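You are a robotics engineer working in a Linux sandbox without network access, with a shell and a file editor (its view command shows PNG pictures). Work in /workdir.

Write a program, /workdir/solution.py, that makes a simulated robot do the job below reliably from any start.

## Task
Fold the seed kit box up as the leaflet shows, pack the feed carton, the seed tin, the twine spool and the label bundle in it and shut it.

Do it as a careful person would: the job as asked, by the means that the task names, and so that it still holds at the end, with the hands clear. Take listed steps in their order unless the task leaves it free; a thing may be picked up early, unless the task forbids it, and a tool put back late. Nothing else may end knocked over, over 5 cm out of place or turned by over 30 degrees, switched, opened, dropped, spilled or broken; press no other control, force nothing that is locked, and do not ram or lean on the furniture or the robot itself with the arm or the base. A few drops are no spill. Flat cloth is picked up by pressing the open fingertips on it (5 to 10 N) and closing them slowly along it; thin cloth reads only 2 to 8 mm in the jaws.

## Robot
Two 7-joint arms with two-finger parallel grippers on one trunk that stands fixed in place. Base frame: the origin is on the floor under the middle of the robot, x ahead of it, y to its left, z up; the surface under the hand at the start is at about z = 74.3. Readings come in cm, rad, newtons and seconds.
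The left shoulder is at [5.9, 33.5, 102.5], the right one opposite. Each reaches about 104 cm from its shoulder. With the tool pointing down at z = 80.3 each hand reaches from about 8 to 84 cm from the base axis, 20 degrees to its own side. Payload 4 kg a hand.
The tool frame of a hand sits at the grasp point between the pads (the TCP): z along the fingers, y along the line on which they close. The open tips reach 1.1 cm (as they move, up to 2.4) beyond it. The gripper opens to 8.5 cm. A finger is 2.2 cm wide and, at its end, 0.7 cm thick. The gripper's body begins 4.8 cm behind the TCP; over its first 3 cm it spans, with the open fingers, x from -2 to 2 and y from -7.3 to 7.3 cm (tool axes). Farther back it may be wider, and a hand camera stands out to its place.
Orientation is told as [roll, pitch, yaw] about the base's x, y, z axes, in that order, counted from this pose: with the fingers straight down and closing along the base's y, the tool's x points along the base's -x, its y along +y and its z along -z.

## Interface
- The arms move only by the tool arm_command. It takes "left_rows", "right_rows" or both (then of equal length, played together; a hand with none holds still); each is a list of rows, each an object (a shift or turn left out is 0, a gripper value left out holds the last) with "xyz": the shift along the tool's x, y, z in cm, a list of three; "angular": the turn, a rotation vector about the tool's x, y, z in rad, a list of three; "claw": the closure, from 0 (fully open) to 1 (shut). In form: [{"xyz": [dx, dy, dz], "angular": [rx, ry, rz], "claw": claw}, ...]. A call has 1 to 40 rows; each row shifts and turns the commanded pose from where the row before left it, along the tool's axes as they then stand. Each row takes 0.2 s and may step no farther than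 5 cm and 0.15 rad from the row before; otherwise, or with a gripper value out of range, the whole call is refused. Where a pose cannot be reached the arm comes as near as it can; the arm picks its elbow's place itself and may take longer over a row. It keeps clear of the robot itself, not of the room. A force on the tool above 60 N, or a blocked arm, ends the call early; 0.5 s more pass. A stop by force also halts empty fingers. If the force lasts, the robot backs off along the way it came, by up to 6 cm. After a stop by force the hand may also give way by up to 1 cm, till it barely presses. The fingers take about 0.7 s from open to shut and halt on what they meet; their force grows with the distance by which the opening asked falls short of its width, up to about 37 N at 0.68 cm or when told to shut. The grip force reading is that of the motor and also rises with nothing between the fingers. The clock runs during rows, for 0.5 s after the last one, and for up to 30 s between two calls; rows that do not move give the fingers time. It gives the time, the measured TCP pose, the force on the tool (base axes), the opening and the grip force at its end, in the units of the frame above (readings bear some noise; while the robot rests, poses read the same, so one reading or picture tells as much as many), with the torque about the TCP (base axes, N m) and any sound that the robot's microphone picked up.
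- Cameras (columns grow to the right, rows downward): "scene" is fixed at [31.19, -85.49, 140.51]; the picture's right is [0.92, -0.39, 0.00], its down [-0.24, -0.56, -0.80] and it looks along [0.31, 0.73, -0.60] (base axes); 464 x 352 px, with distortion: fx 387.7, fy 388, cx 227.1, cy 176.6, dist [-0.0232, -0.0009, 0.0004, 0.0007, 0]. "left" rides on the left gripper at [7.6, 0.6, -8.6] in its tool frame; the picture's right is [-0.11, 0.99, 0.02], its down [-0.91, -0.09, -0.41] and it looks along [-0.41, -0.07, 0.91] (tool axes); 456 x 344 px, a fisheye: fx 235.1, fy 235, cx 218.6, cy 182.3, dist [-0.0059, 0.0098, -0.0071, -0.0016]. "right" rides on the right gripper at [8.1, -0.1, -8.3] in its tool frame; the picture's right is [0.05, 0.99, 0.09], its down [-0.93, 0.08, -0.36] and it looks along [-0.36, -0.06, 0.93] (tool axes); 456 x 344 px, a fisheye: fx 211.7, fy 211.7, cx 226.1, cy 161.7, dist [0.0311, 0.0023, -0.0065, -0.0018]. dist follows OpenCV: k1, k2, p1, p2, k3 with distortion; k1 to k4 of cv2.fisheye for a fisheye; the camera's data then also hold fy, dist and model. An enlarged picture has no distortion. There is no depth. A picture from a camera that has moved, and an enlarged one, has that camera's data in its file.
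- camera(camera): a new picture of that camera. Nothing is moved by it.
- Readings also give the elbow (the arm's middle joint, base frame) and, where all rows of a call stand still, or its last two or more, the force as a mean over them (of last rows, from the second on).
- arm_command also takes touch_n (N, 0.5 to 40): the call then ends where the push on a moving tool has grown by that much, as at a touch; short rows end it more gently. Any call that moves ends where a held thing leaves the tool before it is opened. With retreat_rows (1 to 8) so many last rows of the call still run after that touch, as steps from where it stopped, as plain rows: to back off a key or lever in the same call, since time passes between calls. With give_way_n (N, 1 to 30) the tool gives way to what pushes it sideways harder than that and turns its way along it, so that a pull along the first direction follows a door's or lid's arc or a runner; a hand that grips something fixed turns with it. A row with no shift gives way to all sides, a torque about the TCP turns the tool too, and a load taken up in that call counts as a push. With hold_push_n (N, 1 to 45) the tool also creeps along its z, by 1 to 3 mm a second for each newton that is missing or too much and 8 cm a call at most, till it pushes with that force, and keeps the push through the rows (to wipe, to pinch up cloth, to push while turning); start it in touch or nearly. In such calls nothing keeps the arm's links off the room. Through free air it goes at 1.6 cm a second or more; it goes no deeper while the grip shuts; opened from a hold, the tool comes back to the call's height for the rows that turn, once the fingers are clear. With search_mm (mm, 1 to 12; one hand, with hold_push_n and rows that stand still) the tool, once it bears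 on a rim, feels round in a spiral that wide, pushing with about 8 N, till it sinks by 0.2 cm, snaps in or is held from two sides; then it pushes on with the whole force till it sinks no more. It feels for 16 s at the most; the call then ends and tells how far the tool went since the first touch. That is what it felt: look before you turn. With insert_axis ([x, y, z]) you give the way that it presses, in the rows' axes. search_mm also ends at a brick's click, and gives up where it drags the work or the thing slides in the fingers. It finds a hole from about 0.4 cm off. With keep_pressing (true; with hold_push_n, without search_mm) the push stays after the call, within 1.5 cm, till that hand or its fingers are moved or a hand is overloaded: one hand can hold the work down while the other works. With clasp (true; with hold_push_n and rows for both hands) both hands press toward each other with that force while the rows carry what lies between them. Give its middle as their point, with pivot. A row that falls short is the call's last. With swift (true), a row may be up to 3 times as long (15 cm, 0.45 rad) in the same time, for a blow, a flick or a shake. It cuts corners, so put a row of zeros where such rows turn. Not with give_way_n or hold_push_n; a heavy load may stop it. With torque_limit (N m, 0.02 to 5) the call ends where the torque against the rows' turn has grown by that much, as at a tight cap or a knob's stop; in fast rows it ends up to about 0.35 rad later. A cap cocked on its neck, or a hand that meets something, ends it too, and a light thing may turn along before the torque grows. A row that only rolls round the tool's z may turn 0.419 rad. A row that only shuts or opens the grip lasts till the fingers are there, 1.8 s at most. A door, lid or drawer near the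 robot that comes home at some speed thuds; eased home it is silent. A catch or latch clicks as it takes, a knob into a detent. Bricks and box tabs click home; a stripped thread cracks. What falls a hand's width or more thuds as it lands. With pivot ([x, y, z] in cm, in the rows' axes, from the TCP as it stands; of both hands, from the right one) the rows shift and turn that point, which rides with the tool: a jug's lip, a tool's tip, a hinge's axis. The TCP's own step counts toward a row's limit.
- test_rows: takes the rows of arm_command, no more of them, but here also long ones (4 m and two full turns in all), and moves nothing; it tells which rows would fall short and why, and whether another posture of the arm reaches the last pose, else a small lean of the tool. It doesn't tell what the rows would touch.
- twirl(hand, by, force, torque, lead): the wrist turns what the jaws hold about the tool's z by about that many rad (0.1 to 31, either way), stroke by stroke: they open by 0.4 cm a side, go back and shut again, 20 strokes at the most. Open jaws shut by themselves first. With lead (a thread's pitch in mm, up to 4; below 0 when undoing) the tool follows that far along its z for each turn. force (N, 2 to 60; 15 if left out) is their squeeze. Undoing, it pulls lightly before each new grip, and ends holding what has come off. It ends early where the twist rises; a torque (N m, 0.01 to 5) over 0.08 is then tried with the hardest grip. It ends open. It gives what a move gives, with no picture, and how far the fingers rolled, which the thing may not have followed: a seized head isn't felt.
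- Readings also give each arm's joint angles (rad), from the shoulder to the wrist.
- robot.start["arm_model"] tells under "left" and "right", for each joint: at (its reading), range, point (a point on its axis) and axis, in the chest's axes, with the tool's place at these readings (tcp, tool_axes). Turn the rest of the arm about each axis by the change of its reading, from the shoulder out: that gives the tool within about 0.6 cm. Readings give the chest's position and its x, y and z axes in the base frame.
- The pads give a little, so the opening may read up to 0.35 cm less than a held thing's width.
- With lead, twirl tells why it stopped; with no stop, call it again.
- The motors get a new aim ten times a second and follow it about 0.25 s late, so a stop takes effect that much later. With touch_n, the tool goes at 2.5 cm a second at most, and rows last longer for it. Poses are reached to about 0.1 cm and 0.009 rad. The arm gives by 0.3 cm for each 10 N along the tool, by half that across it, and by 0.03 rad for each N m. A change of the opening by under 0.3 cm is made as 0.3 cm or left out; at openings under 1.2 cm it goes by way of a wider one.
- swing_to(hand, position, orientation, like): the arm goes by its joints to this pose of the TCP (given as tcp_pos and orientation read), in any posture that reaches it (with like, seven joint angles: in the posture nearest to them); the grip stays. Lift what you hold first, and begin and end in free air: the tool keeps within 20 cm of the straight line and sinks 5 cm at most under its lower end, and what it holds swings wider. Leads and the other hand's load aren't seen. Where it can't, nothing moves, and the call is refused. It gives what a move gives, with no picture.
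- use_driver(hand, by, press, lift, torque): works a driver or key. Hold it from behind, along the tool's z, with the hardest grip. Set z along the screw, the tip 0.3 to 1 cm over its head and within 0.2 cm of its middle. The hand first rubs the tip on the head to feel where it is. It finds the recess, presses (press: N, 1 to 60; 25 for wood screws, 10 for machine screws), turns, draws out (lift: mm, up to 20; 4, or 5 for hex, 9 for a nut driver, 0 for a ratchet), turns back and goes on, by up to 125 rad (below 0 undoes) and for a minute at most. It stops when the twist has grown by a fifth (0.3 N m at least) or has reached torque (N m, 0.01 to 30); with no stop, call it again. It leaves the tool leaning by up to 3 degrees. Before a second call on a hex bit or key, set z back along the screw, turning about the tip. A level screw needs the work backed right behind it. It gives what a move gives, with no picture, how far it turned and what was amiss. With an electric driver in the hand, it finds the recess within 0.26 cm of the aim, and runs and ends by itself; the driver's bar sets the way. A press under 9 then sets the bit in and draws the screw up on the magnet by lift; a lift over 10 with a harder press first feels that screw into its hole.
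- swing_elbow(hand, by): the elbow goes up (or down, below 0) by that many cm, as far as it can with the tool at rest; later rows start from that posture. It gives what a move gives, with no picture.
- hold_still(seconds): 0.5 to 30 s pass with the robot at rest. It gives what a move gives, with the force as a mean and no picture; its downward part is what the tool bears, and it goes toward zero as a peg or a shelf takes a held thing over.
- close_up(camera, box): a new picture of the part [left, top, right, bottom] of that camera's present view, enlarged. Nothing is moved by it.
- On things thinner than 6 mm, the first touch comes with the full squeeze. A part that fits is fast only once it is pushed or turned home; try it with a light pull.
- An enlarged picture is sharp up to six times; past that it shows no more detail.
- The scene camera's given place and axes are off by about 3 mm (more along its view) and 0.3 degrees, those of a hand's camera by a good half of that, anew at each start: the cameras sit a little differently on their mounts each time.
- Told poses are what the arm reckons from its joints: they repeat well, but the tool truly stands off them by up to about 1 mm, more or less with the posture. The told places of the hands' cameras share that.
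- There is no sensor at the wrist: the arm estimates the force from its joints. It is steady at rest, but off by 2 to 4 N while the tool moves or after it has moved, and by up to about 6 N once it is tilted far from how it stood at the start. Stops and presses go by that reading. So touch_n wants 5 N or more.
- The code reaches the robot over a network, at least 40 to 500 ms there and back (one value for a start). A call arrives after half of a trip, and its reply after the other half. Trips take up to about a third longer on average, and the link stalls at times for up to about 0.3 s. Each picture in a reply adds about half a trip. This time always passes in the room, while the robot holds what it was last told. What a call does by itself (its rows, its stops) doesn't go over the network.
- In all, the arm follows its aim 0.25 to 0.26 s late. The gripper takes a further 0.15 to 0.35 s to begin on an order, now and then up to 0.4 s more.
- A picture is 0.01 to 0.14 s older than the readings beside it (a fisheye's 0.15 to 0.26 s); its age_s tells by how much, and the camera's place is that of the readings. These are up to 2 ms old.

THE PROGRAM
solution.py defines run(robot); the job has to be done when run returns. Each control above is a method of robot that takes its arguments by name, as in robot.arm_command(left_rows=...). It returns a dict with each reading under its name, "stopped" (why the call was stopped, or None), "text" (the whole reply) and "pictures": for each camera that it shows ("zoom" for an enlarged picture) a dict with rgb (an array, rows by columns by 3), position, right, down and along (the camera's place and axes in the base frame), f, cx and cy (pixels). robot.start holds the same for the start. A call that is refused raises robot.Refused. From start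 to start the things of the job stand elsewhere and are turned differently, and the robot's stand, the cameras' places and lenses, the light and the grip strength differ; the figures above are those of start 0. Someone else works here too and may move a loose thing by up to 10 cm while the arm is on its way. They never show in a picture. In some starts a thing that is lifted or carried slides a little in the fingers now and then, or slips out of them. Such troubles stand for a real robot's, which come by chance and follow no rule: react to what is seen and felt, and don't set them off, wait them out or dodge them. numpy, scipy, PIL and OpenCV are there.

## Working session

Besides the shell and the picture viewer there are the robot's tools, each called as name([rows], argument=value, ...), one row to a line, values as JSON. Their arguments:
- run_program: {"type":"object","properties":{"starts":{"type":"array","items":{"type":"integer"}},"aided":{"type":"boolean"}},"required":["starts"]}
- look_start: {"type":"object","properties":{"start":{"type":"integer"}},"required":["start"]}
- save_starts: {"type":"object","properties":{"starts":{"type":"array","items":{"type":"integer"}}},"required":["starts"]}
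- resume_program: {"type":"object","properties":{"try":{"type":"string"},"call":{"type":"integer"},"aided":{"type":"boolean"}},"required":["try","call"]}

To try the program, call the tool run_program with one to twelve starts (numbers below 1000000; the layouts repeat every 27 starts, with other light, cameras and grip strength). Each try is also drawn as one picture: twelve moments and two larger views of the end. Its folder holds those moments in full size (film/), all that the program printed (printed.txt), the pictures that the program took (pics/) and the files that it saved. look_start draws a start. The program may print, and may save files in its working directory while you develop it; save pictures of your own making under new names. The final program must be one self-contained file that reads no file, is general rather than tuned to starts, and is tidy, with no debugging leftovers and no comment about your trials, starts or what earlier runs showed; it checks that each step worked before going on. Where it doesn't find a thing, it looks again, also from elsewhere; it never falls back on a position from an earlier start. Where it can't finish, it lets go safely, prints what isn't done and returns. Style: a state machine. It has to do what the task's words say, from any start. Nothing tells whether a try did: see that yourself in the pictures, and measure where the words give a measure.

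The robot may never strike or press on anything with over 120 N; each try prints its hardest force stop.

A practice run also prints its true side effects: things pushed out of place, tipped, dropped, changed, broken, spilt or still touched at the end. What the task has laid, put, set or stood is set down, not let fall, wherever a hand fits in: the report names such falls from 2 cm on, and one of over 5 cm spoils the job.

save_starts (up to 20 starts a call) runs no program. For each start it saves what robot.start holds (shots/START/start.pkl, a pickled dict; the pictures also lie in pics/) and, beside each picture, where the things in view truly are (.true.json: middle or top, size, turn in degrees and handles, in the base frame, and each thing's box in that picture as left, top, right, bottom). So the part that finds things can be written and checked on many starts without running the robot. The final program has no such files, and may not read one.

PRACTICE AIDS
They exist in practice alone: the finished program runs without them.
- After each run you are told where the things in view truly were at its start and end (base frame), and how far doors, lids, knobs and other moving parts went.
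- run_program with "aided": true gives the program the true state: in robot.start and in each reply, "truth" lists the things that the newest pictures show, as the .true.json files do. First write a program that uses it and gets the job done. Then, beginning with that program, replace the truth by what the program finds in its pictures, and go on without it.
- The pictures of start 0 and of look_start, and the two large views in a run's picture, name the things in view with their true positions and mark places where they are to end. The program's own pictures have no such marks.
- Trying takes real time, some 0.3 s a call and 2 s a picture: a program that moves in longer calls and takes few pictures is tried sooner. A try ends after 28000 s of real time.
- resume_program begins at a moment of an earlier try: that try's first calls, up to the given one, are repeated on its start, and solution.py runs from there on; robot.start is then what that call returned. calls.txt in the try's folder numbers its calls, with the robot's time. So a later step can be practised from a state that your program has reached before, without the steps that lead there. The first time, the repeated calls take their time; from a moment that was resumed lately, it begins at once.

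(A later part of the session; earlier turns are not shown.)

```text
truly, parts that move: seed kit box lid flap turns from 90 (shut) to 0 (open) degrees: 0 at the start, -27.3 to 108.4 on the way, 88 at the end; seed kit box lid turns from 90 (shut) to 0 (open) degrees: 0 at the start, -3.5 to 91.7 on the way, 91.7 at the end; seed kit box right lid wing turns from 90 (shut) to 0 (open) degrees: 0 at the start, -0.3 to 150.1 on the way, 89.3 at the end; seed kit box right front ear turns from 90 (shut) to 0 (open) degrees: -0 at the start, -1.8 to 140.4 on the way, 89.6 at the end; seed kit box left lid wing turns from 90 (shut) to 0 (open) degrees: 0 at the start, 0 to 149.7 on the way, 89 at the end; seed kit box back wall turns from 90 (shut) to 0 (open) degrees: -0 at the start, -2.4 to 90.5 on the way, 87.6 at the end; seed kit box right side turns from 90 (shut) to 0 (open) degrees: 0 at the start, -5.5 to 133.7 on the way, 89.2 at the end; seed kit box inner wall turns from 90 (shut) to 0 (open) degrees: -0 at the start, -0 to 108.5 on the way, 92.9 at the end
  TEXT 90 fold_near_side:1084 stopped in row 3 (right hand): the held thing left the tool; the commanded pose is now the measured one
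The box is folded, packed and shut.
box [52.45  3.71 73.96] 89.85635767287748 edge [ 0.1 39.6] feed c [ 1.9 -0.3  1.3] seed t [-0.1  5.6  1.3] twine  [ 0.1 -5.8  1.2] label  [-5.  -0.3  1.1]

start 45: the program ran to its end; ended at 864 s after 344 calls; force stops 0; side effects: none; picture: runs/052_start45/film.png
truly, at the start (base frame, cm): seed kit box middle [52.8, 4.0, 75.0], turned 129.0 degrees; feed carton middle [55.2, -33.8, 75.8], turned 24.0 degrees; seed kit box inside top [52.7, 3.9, 75.2], turned 129.0 degrees; seed tin middle [69.2, -33.6, 75.9], turned -16.0 degrees; twine spool middle [45.9, 30.8, 75.9], turned 64.0 degrees; label bundle middle [54.3, 42.1, 75.7], turned -166.0 degrees; seed kit box right front ear middle [53.4, 20.3, 75.0], turned to -0.0 degrees (shut 90.0, open 0.0); seed kit box right side middle [45.1, 13.5, 75.0], turned to 0.0 degrees (shut 90.0, open 0.0); seed kit box left lid wing middle [43.3, -18.3, 75.0], turned to 0.0 degrees (shut 90.0, open 0.0); seed kit box front wall middle [61.2, 10.8, 75.0], turned to -0.0 degrees (shut 90.0, open 0.0); seed kit box wall top middle [63.5, 12.7, 75.0], turned to -0.0 degrees (shut 90.0, open 0.0); seed kit box inner wall middle [65.8, 14.6, 75.0], turned to -0.0 degrees (shut 90.0, open 0.0); seed kit box lid middle [36.5, -9.4, 75.0], turned to -0.0 degrees (shut 90.0, open 0.0); seed kit box left back ear middle [52.3, -12.4, 75.0], turned to 0.0 degrees (shut 90.0, open 0.0); seed kit box right back ear middle [36.7, 6.7, 75.0], turned to 0.0 degrees (shut 90.0, open 0.0); seed kit box back wall middle [44.4, -2.9, 75.0], turned to -0.0 degrees (shut 90.0, open 0.0)
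truly, at the end (base frame, cm): seed kit box inside top [51.0, 3.2, 75.2], turned -180.0 degrees; seed kit box wall top middle [51.0, 11.2, 80.4], turned to 85.8 degrees (shut 90.0, open 0.0); seed kit box lid middle [51.0, 2.7, 80.4], turned to 91.2 degrees (shut 90.0, open 0.0); seed kit box lid flap middle [51.0, 10.4, 78.2], turned to 88.6 degrees (shut 90.0, open 0.0); seed kit box inner wall middle [51.0, 10.8, 77.8], turned to 93.4 degrees (shut 90.0, open 0.0); seed kit box front wall middle [51.0, 11.5, 77.7], turned to 89.5 degrees (shut 90.0, open 0.0); seed kit box left front ear middle [57.7, 11.2, 77.7], turned to 89.6 degrees (shut 90.0, open 0.0); seed kit box left lid wing middle [60.2, 3.1, 78.3], turned to 89.8 degrees (shut 90.0, open 0.0); seed kit box right lid wing middle [41.8, 3.0, 78.3], turned to 89.7 degrees (shut 90.0, open 0.0); seed kit box left side middle [60.7, 3.4, 77.7], turned to 89.2 degrees (shut 90.0, open 0.0); seed kit box right side middle [41.3, 3.3, 77.7], turned to 89.2 degrees (shut 90.0, open 0.0); seed kit box back wall middle [51.0, -4.9, 77.7], turned to 88.6 degrees (shut 90.0, open 0.0); clay pot middle [61.0, -50.9, 80.7], turned -113.0 degrees; leaflet middle [92.1, 5.7, 88.2], turned -92.0 degrees
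truly, parts that move: seed kit box right front ear turns from 90 (shut) to 0 (open) degrees: -0 at the start, -0.9 to 138.3 on the way, 89.6 at the end; seed kit box right side turns from 90 (shut) to 0 (open) degrees: 0 at the start, -5.5 to 134.3 on the way, 89.2 at the end; seed kit box left lid wing turns from 90 (shut) to 0 (open) degrees: 0 at the start, -0.2 to 151.1 on the way, 89.8 at the end; seed kit box front wall turns from 90 (shut) to 0 (open) degrees: -0 at the start, -0 to 90.6 on the way, 89.5 at the end; seed kit box wall top turns from 90 (shut) to 0 (open) degrees: -0 at the start, -0 to 97.9 on the way, 85.8 at the end; seed kit box inner wall turns from 90 (shut) to 0 (open) degrees: -0 at the start, -0 to 107.1 on the way, 93.4 at the end; seed kit box lid turns from 90 (shut) to 0 (open) degrees: -0 at the start, -1.3 to 91.2 on the way, 91.2 at the end; seed kit box left back ear turns from 90 (shut) to 0 (open) degrees: 0 at the start, -21.8 to 152 on the way, 89.6 at the end
  TEXT 54 fold_far_side:1061 left hand out of reach, approached as far as the arm can: row 1 (row 1: the arm can't take that pose from this posture; short by 0.0 cm and 0.052 rad)
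43-54 fold_far_side err [0.6 0.8] -4.0 t0 q0.97 Ls84 Lfe-7 Lbe-8 Rbe-2 F1 Rw-1
Trying to fold the far side up: an arm fell short.
The box is folded, packed and shut.
box [50.81  3.36 74.89] 90.18486008166181 edge [ 0.08 38.3 ] feed c [ 2.  -0.7  1.2] seed t [-0.   5.4  1.3] twine  [ 0.  -5.9  1.3] label  [-5.3  0.   1.1]

start 46: the program ran to its end; ended at 52 s after 36 calls; force stops 0; side effects: none; picture: runs/052_start46/film.png
truly, at the start (base frame, cm): seed kit box middle [44.9, 9.8, 74.3], turned -158.0 degrees; feed carton middle [71.5, -19.7, 75.2], turned -141.0 degrees; seed kit box inside top [44.9, 9.6, 74.4], turned -158.0 degrees; seed tin middle [50.9, 39.5, 75.1], turned 141.0 degrees; twine spool middle [68.6, 36.3, 75.1], turned -26.0 degrees; label bundle middle [48.1, -35.1, 75.0], turned -97.0 degrees; seed kit box left front ear middle [52.3, 24.4, 74.3], turned to -0.0 degrees (shut 90.0, open 0.0); seed kit box lid flap middle [56.4, -18.9, 74.3], turned to 0.0 degrees (shut 90.0, open 0.0); seed kit box lid middle [52.8, -9.8, 74.3], turned to 0.0 degrees (shut 90.0, open 0.0); seed kit box right lid wing middle [42.5, -14.3, 74.3], turned to 0.0 degrees (shut 90.0, open 0.0); seed kit box inner wall middle [38.6, 25.3, 74.3], turned to -0.0 degrees (shut 90.0, open 0.0); seed kit box wall top middle [39.7, 22.6, 74.3], turned to -0.0 degrees (shut 90.0, open 0.0); red coleus nursery pot middle [58.5, 58.0, 80.2], turned 102.0 degrees; seed kit box front wall middle [40.8, 19.8, 74.3], turned to -0.0 degrees (shut 90.0, open 0.0); seed kit box left lid wing middle [63.3, -5.9, 74.3], turned to 0.0 degrees (shut 90.0, open 0.0); seed kit box back wall middle [48.9, -0.3, 74.3], turned to -0.0 degrees (shut 90.0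, open 0.0)
truly, at the end (base frame, cm): seed kit box middle [44.9, 9.8, 74.3], turned -158.0 degrees; feed carton middle [71.5, -19.7, 75.2], turned -141.0 degrees; seed kit box inside top [44.9, 9.6, 74.4], turned -158.0 degrees; seed tin middle [50.9, 39.5, 75.1], turned 141.0 degrees; twine spool middle [68.6, 36.3, 75.1], turned -26.0 degrees; label bundle middle [48.1, -35.1, 75.0], turned -97.0 degrees; seed kit box left front ear middle [52.3, 24.4, 74.3], turned to -0.0 degrees (shut 90.0, open 0.0); seed kit box inner wall middle [38.6, 25.3, 74.3], turned to -0.0 degrees (shut 90.0, open 0.0); seed kit box wall top middle [39.7, 22.6, 74.3], turned to -0.0 degrees (shut 90.0, open 0.0); seed kit box front wall middle [40.8, 19.8, 74.3], turned to -0.0 degrees (shut 90.0, open 0.0); seed kit box left side middle [56.3, 14.4, 74.3], turned to 0.0 degrees (shut 90.0, open 0.0); seed kit box right front ear middle [29.4, 15.2, 74.3], turned to -0.0 degrees (shut 90.0, open 0.0); red coleus nursery pot middle [58.5, 58.0, 80.2], turned 102.0 degrees
truly, parts that move: seed kit box left front ear turns from 90 (shut) to 0 (open) degrees: -0 at the start, -0 to -0 on the way, -0 at the end; seed kit box lid flap turns from 90 (shut) to 0 (open) degrees: 0 at the start, 0 to 0 on the way, 0 at the end; seed kit box lid turns from 90 (shut) to 0 (open) degrees: 0 at the start, 0 to 0 on the way, 0 at the end; seed kit box right lid wing turns from 90 (shut) to 0 (open) degrees: 0 at the start, 0 to 0 on the way, 0 at the end; seed kit box inner wall turns from 90 (shut) to 0 (open) degrees: -0 at the start, -0 to -0 on the way, -0 at the end; seed kit box wall top turns from 90 (shut) to 0 (open) degrees: -0 at the start, -0 to -0 on the way, -0 at the end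; seed kit box front wall turns from 90 (shut) to 0 (open) degrees: -0 at the start, -0 to -0 on the way, -0 at the end; seed kit box left lid wing turns from 90 (shut) to 0 (open) degrees: 0 at the start, 0 to 0 on the way, 0 at the end
17  left hand out of reach, approached as far as the arm can: row 1 (row 1: joint 6, 7 at its end (1 is at the shoulder); short by 0.8 cm and 0.0 rad)
  TEXT 18  left hand out of reach, approached as far as the arm can: row 1 (row 1: joint 6, 7 at its end (1 is at the shoulder); short by 0.9 cm and 0.0 rad)
  TEXT 21 survey:956 left hand out of reach, approached as far as the arm can: row 1 (row 1: joint 6, 7 at its end (1 is at the shoulder); short by 0.8 cm and 0.105 rad)
18-21 survey  q0.00 
Trying to find the blank and the things: an arm fell short.
  TEXT 23  right hand out of reach, approached as far as the arm can: row 6 (row 6: joint 6 at its end (1 is at the shoulder); short by 1.2 cm and 0.0 rad)
  TEXT 24  right hand out of reach, approached as far as the arm can: row 1 (row 1: joint 6 at its end (1 is at the shoulder); short by 1.0 cm and 0.0 rad)
  TEXT 26  left hand out of reach, approached as far as the arm can: row 1 (row 1: joint 6, 7 at its end (1 is at the shoulder); short by 0.8 cm and 0.0 rad)
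  TEXT 27  left hand out of reach, approached as far as the arm can: row 1 (row 1: joint 6, 7 at its end (1 is at the shoulder); short by 0.9 cm and 0.0 rad)
  TEXT 30 survey:956 left hand out of reach, approached as far as the arm can: row 1 (row 1: joint 6, 7 at its end (1 is at the shoulder); short by 0.8 cm and 0.105 rad)
27-30 survey  q0.00 
Trying to find the blank and the things: an arm fell short.
  TEXT 32  right hand out of reach, approached as far as the arm can: row 4 (row 4: joint 6 at its end (1 is at the shoulder); short by 1.5 cm and 0.0 rad)
  TEXT 33  right hand out of reach, approached as far as the arm can: row 1 (row 1: joint 6 at its end (1 is at the shoulder); short by 1.2 cm and 0.0 rad)
  TEXT 35  left hand out of reach, approached as far as the arm can: row 1 (row 1: joint 6, 7 at its end (1 is at the shoulder); short by 0.8 cm and 0.0 rad)
  TEXT 36  left hand out of reach, approached as far as the arm can: row 1 (row 1: joint 6, 7 at its end (1 is at the shoulder); short by 0.9 cm and 0.0 rad)
Not done: find the blank and the things; put the things out of the blank's way; draw the blank to the table's edge; fold the far side up; fold the near side up; turn the front ears in; turn the back ears in; roll the front wall over the ears; press the tabs into their slots; fold the back wall up; fold the lid's wings; fold the lid's flap; pack the things; shut the lid
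Not packed: feed carton, seed tin, twine spool, label bundle

start 32: the program ran to its end; ended at 947 s after 371 calls; force stops 0; side effects: none; picture: runs/052_start32/film.png
truly, at the start (base frame, cm): seed kit box middle [41.1, 0.3, 74.9], turned 166.0 degrees; feed carton middle [62.7, -40.6, 75.9], turned 142.0 degrees; seed kit box inside top [41.0, 0.2, 75.1], turned 166.0 degrees; seed tin middle [67.9, 22.8, 75.8], turned 131.0 degrees; twine spool middle [44.6, 38.9, 75.8], turned 125.0 degrees; label bundle middle [44.1, -34.9, 75.6], turned 47.0 degrees; seed kit box inner wall middle [45.1, 16.6, 74.9], turned to -0.0 degrees (shut 90.0, open 0.0); seed kit box wall top middle [44.4, 13.7, 74.9], turned to -0.0 degrees (shut 90.0, open 0.0); seed kit box front wall middle [43.7, 10.8, 74.9], turned to -0.0 degrees (shut 90.0, open 0.0); seed kit box left front ear middle [55.6, 7.8, 74.9], turned to -0.0 degrees (shut 90.0, open 0.0); seed kit box lid middle [36.0, -20.2, 74.9], turned to 0.0 degrees (shut 90.0, open 0.0); seed kit box left lid wing middle [46.9, -23.2, 74.9], turned to 0.0 degrees (shut 90.0, open 0.0); seed kit box back wall middle [38.5, -10.2, 74.9], turned to -0.0 degrees (shut 90.0, open 0.0); seed kit box left back ear middle [50.5, -13.1, 74.9], turned to 0.0 degrees (shut 90.0, open 0.0); seed kit box right front ear middle [31.7, 13.7, 74.9], turned to -0.0 degrees (shut 90.0, open 0.0); seed kit box lid flap middle [33.7, -29.7, 74.9], turned to 0.0 degrees (shut 90.0, open 0.0)
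truly, at the end (base frame, cm): seed kit box wall top middle [49.0, 11.5, 80.3], turned to 86.4 degrees (shut 90.0, open 0.0); seed kit box lid flap middle [49.1, 10.6, 79.5], turned to 91.0 degrees (shut 90.0, open 0.0); seed kit box lid middle [49.1, 2.9, 81.0], turned to 87.3 degrees (shut 90.0, open 0.0); seed kit box inner wall middle [49.0, 11.1, 77.7], turned to 92.8 degrees (shut 90.0, open 0.0); seed kit box front wall middle [49.0, 11.8, 77.6], turned to 89.5 degrees (shut 90.0, open 0.0); seed kit box right lid wing middle [39.9, 3.3, 79.0], turned to 89.1 degrees (shut 90.0, open 0.0); seed kit box left lid wing middle [58.4, 3.5, 79.0], turned to 88.1 degrees (shut 90.0, open 0.0); seed kit box right side middle [39.4, 3.6, 77.6], turned to 89.1 degrees (shut 90.0, open 0.0); seed kit box left side middle [58.8, 3.7, 77.6], turned to 89.1 degrees (shut 90.0, open 0.0); seed kit box back wall middle [49.2, -4.6, 77.6], turned to 87.2 degrees (shut 90.0, open 0.0); leaflet middle [83.2, -7.7, 88.1], turned -95.0 degrees; red coleus nursery pot middle [85.6, 30.3, 80.9], turned -123.0 degrees
truly, parts that move: seed kit box inner wall turns from 90 (shut) to 0 (open) degrees: -0 at the start, -0 to 109.2 on the way, 92.8 at the end; seed kit box wall top turns from 90 (shut) to 0 (open) degrees: -0 at the start, -0 to 98 on the way, 86.4 at the end; seed kit box front wall turns from 90 (shut) to 0 (open) degrees: -0 at the start, -0.1 to 90.6 on the way, 89.5 at the end; seed kit box left front ear turns from 90 (shut) to 0 (open) degrees: -0 at the start, -14.9 to 140.1 on the way, 89.6 at the end; seed kit box lid turns from 90 (shut) to 0 (open) degrees: 0 at the start, -3.3 to 87.3 on the way, 87.3 at the end; seed kit box left lid wing turns from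 90 (shut) to 0 (open) degrees: 0 at the start, 0 to 148.3 on the way, 88.1 at the end; seed kit box back wall turns from 90 (shut) to 0 (open) degrees: -0 at the start, -2.3 to 90.5 on the way, 87.2 at the end; seed kit box left back ear turns from 90 (shut) to 0 (open) degrees: 0 at the start, -15.2 to 152.1 on the way, 89.4 at the end
43-51 fold_far_side err [-0.08  1.24] -0.5 t9 q0.76 Ls21 Rs-2
Trying to fold the far side up: the fingers do not hold the card.
  TEXT 87 fold_near_side:1083 stopped in row 5 (right hand): the held thing left the tool; the commanded pose is now the measured one
150-164 roll_front_wall err [-0.16 -0.28] -0.8 t0 q0.89 Ls84 Rs79 Lfe90 Rfe90 Lbe90 Rbe90 Rw1
Trying to roll the front wall over the ears: the fingers do not hold the card.
  TEXT 364 shut:1271 stopped in row 3 (left hand): the held thing left the tool; the commanded pose is now the measured one
The box is folded, packed and shut.
box [48.95  3.73 74.81] 90.43720485637654 edge [-0.08 25.3 ] feed c [ 3.2 -0.4  1.4] seed t [-0.1  5.6  1.3] twine  [-0.1 -5.8  1.3] label  [-5.2 -0.1  1.1]

start 39: the program ran to its end; ended at 810 s after 324 calls; force stops 0; side effects: none; picture: runs/052_start39/film.png
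truly, at the start (base frame, cm): seed kit box middle [65.5, 4.5, 75.0], turned 165.0 degrees; feed carton middle [67.0, -35.1, 75.9], turned 129.0 degrees; seed kit box inside top [65.5, 4.4, 75.2], turned 165.0 degrees; seed tin middle [54.4, -35.4, 75.8], turned -40.0 degrees; twine spool middle [59.0, 31.4, 75.9], turned 104.0 degrees; label bundle middle [80.5, 28.4, 75.7], turned 45.0 degrees; seed kit box right lid wing middle [49.1, -13.3, 75.0], turned to 0.0 degrees (shut 90.0, open 0.0); seed kit box lid flap middle [57.5, -25.4, 75.0], turned to 0.0 degrees (shut 90.0, open 0.0); seed kit box lid middle [60.1, -15.9, 75.0], turned to 0.0 degrees (shut 90.0, open 0.0); seed kit box right back ear middle [50.9, -2.7, 75.0], turned to 0.0 degrees (shut 90.0, open 0.0); seed kit box back wall middle [62.7, -5.9, 75.0], turned to -0.0 degrees (shut 90.0, open 0.0); seed kit box left lid wing middle [70.8, -19.1, 75.0], turned to 0.0 degrees (shut 90.0, open 0.0); seed kit box right front ear middle [56.4, 18.1, 75.0], turned to -0.0 degrees (shut 90.0, open 0.0); seed kit box right side middle [53.6, 7.7, 75.0], turned to 0.0 degrees (shut 90.0, open 0.0); seed kit box left back ear middle [74.6, -9.0, 75.0], turned to 0.0 degrees (shut 90.0, open 0.0); seed kit box front wall middle [68.3, 15.0, 75.0], turned to -0.0 degrees (shut 90.0, open 0.0)
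truly, at the end (base frame, cm): seed kit box inside top [55.3, 3.1, 75.2], turned -179.0 degrees; seed kit box wall top middle [55.2, 11.2, 80.4], turned to 85.5 degrees (shut 90.0, open 0.0); seed kit box lid flap middle [55.2, 10.3, 78.4], turned to 88.1 degrees (shut 90.0, open 0.0); seed kit box lid middle [55.3, 2.6, 80.5], turned to 91.5 degrees (shut 90.0, open 0.0); seed kit box inner wall middle [55.2, 10.8, 77.8], turned to 93.7 degrees (shut 90.0, open 0.0); seed kit box front wall middle [55.2, 11.5, 77.7], turned to 89.5 degrees (shut 90.0, open 0.0); seed kit box right lid wing middle [46.1, 2.9, 78.4], turned to 89.0 degrees (shut 90.0, open 0.0); seed kit box left lid wing middle [64.6, 3.0, 78.4], turned to 88.6 degrees (shut 90.0, open 0.0); seed kit box right side middle [45.6, 3.2, 77.7], turned to 89.2 degrees (shut 90.0, open 0.0); seed kit box left side middle [65.0, 3.4, 77.7], turned to 89.2 degrees (shut 90.0, open 0.0); seed kit box back wall middle [55.4, -5.0, 77.7], turned to 87.5 degrees (shut 90.0, open 0.0); leaflet middle [92.3, -15.1, 88.1], turned -85.0 degrees
truly, parts that move: seed kit box right lid wing turns from 90 (shut) to 0 (open) degrees: 0 at the start, -6.5 to 150.4 on the way, 89 at the end; seed kit box lid flap turns from 90 (shut) to 0 (open) degrees: 0 at the start, -29.6 to 101.6 on the way, 88.1 at the end; seed kit box lid turns from 90 (shut) to 0 (open) degrees: 0 at the start, -3.3 to 91.5 on the way, 91.5 at the end; seed kit box right back ear turns from 90 (shut) to 0 (open) degrees: 0 at the start, 0 to 152.1 on the way, 89.5 at the end; seed kit box back wall turns from 90 (shut) to 0 (open) degrees: -0 at the start, -2.3 to 90.5 on the way, 87.5 at the end; seed kit box left lid wing turns from 90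 (shut) to 0 (open) degrees: 0 at the start, -0.2 to 149.4 on the way, 88.6 at the end; seed kit box right front ear turns from 90 (shut) to 0 (open) degrees: -0 at the start, -1 to 140.1 on the way, 89.6 at the end; seed kit box right side turns from 90 (shut) to 0 (open) degrees: 0 at the start, -4.5 to 134 on the way, 89.2 at the end
  TEXT 68 fold_near_side:1084 stopped in row 4 (right hand): the held thing left the tool; the commanded pose is now the measured one
The box is folded, packed and shut.
box [55.43  3.27 74.87] 90.56811900606402 edge [-0.02 43.4 ] feed c [ 2.1 -0.3  1.3] seed t [-0.1  6.   1.2] twine  [-0.  -5.6  1.3] label  [-5.3  0.2  1.1]
```

```bash
cd /workdir && wc -l src/*.py && cat d.sh
```

```text
  136 src/a_model.py
  234 src/b_vision.py
   66 src/c_items.py
  138 src/d_arms.py
   99 src/e_poses.py
  257 src/f_job.py
  375 src/g_states.py
 1305 total
# usage: d.sh RUN FROM TO [sed-extra]
awk -v a=$2 -v b=$3 '$1>=a && $1<=b && $1!="=="' runs/$1/detail.txt | cut -d'|' -f1 | sed -E "s/ arm_ [a-z_]*//; s/  */ /g; s/\[ /[/g; $4"
```

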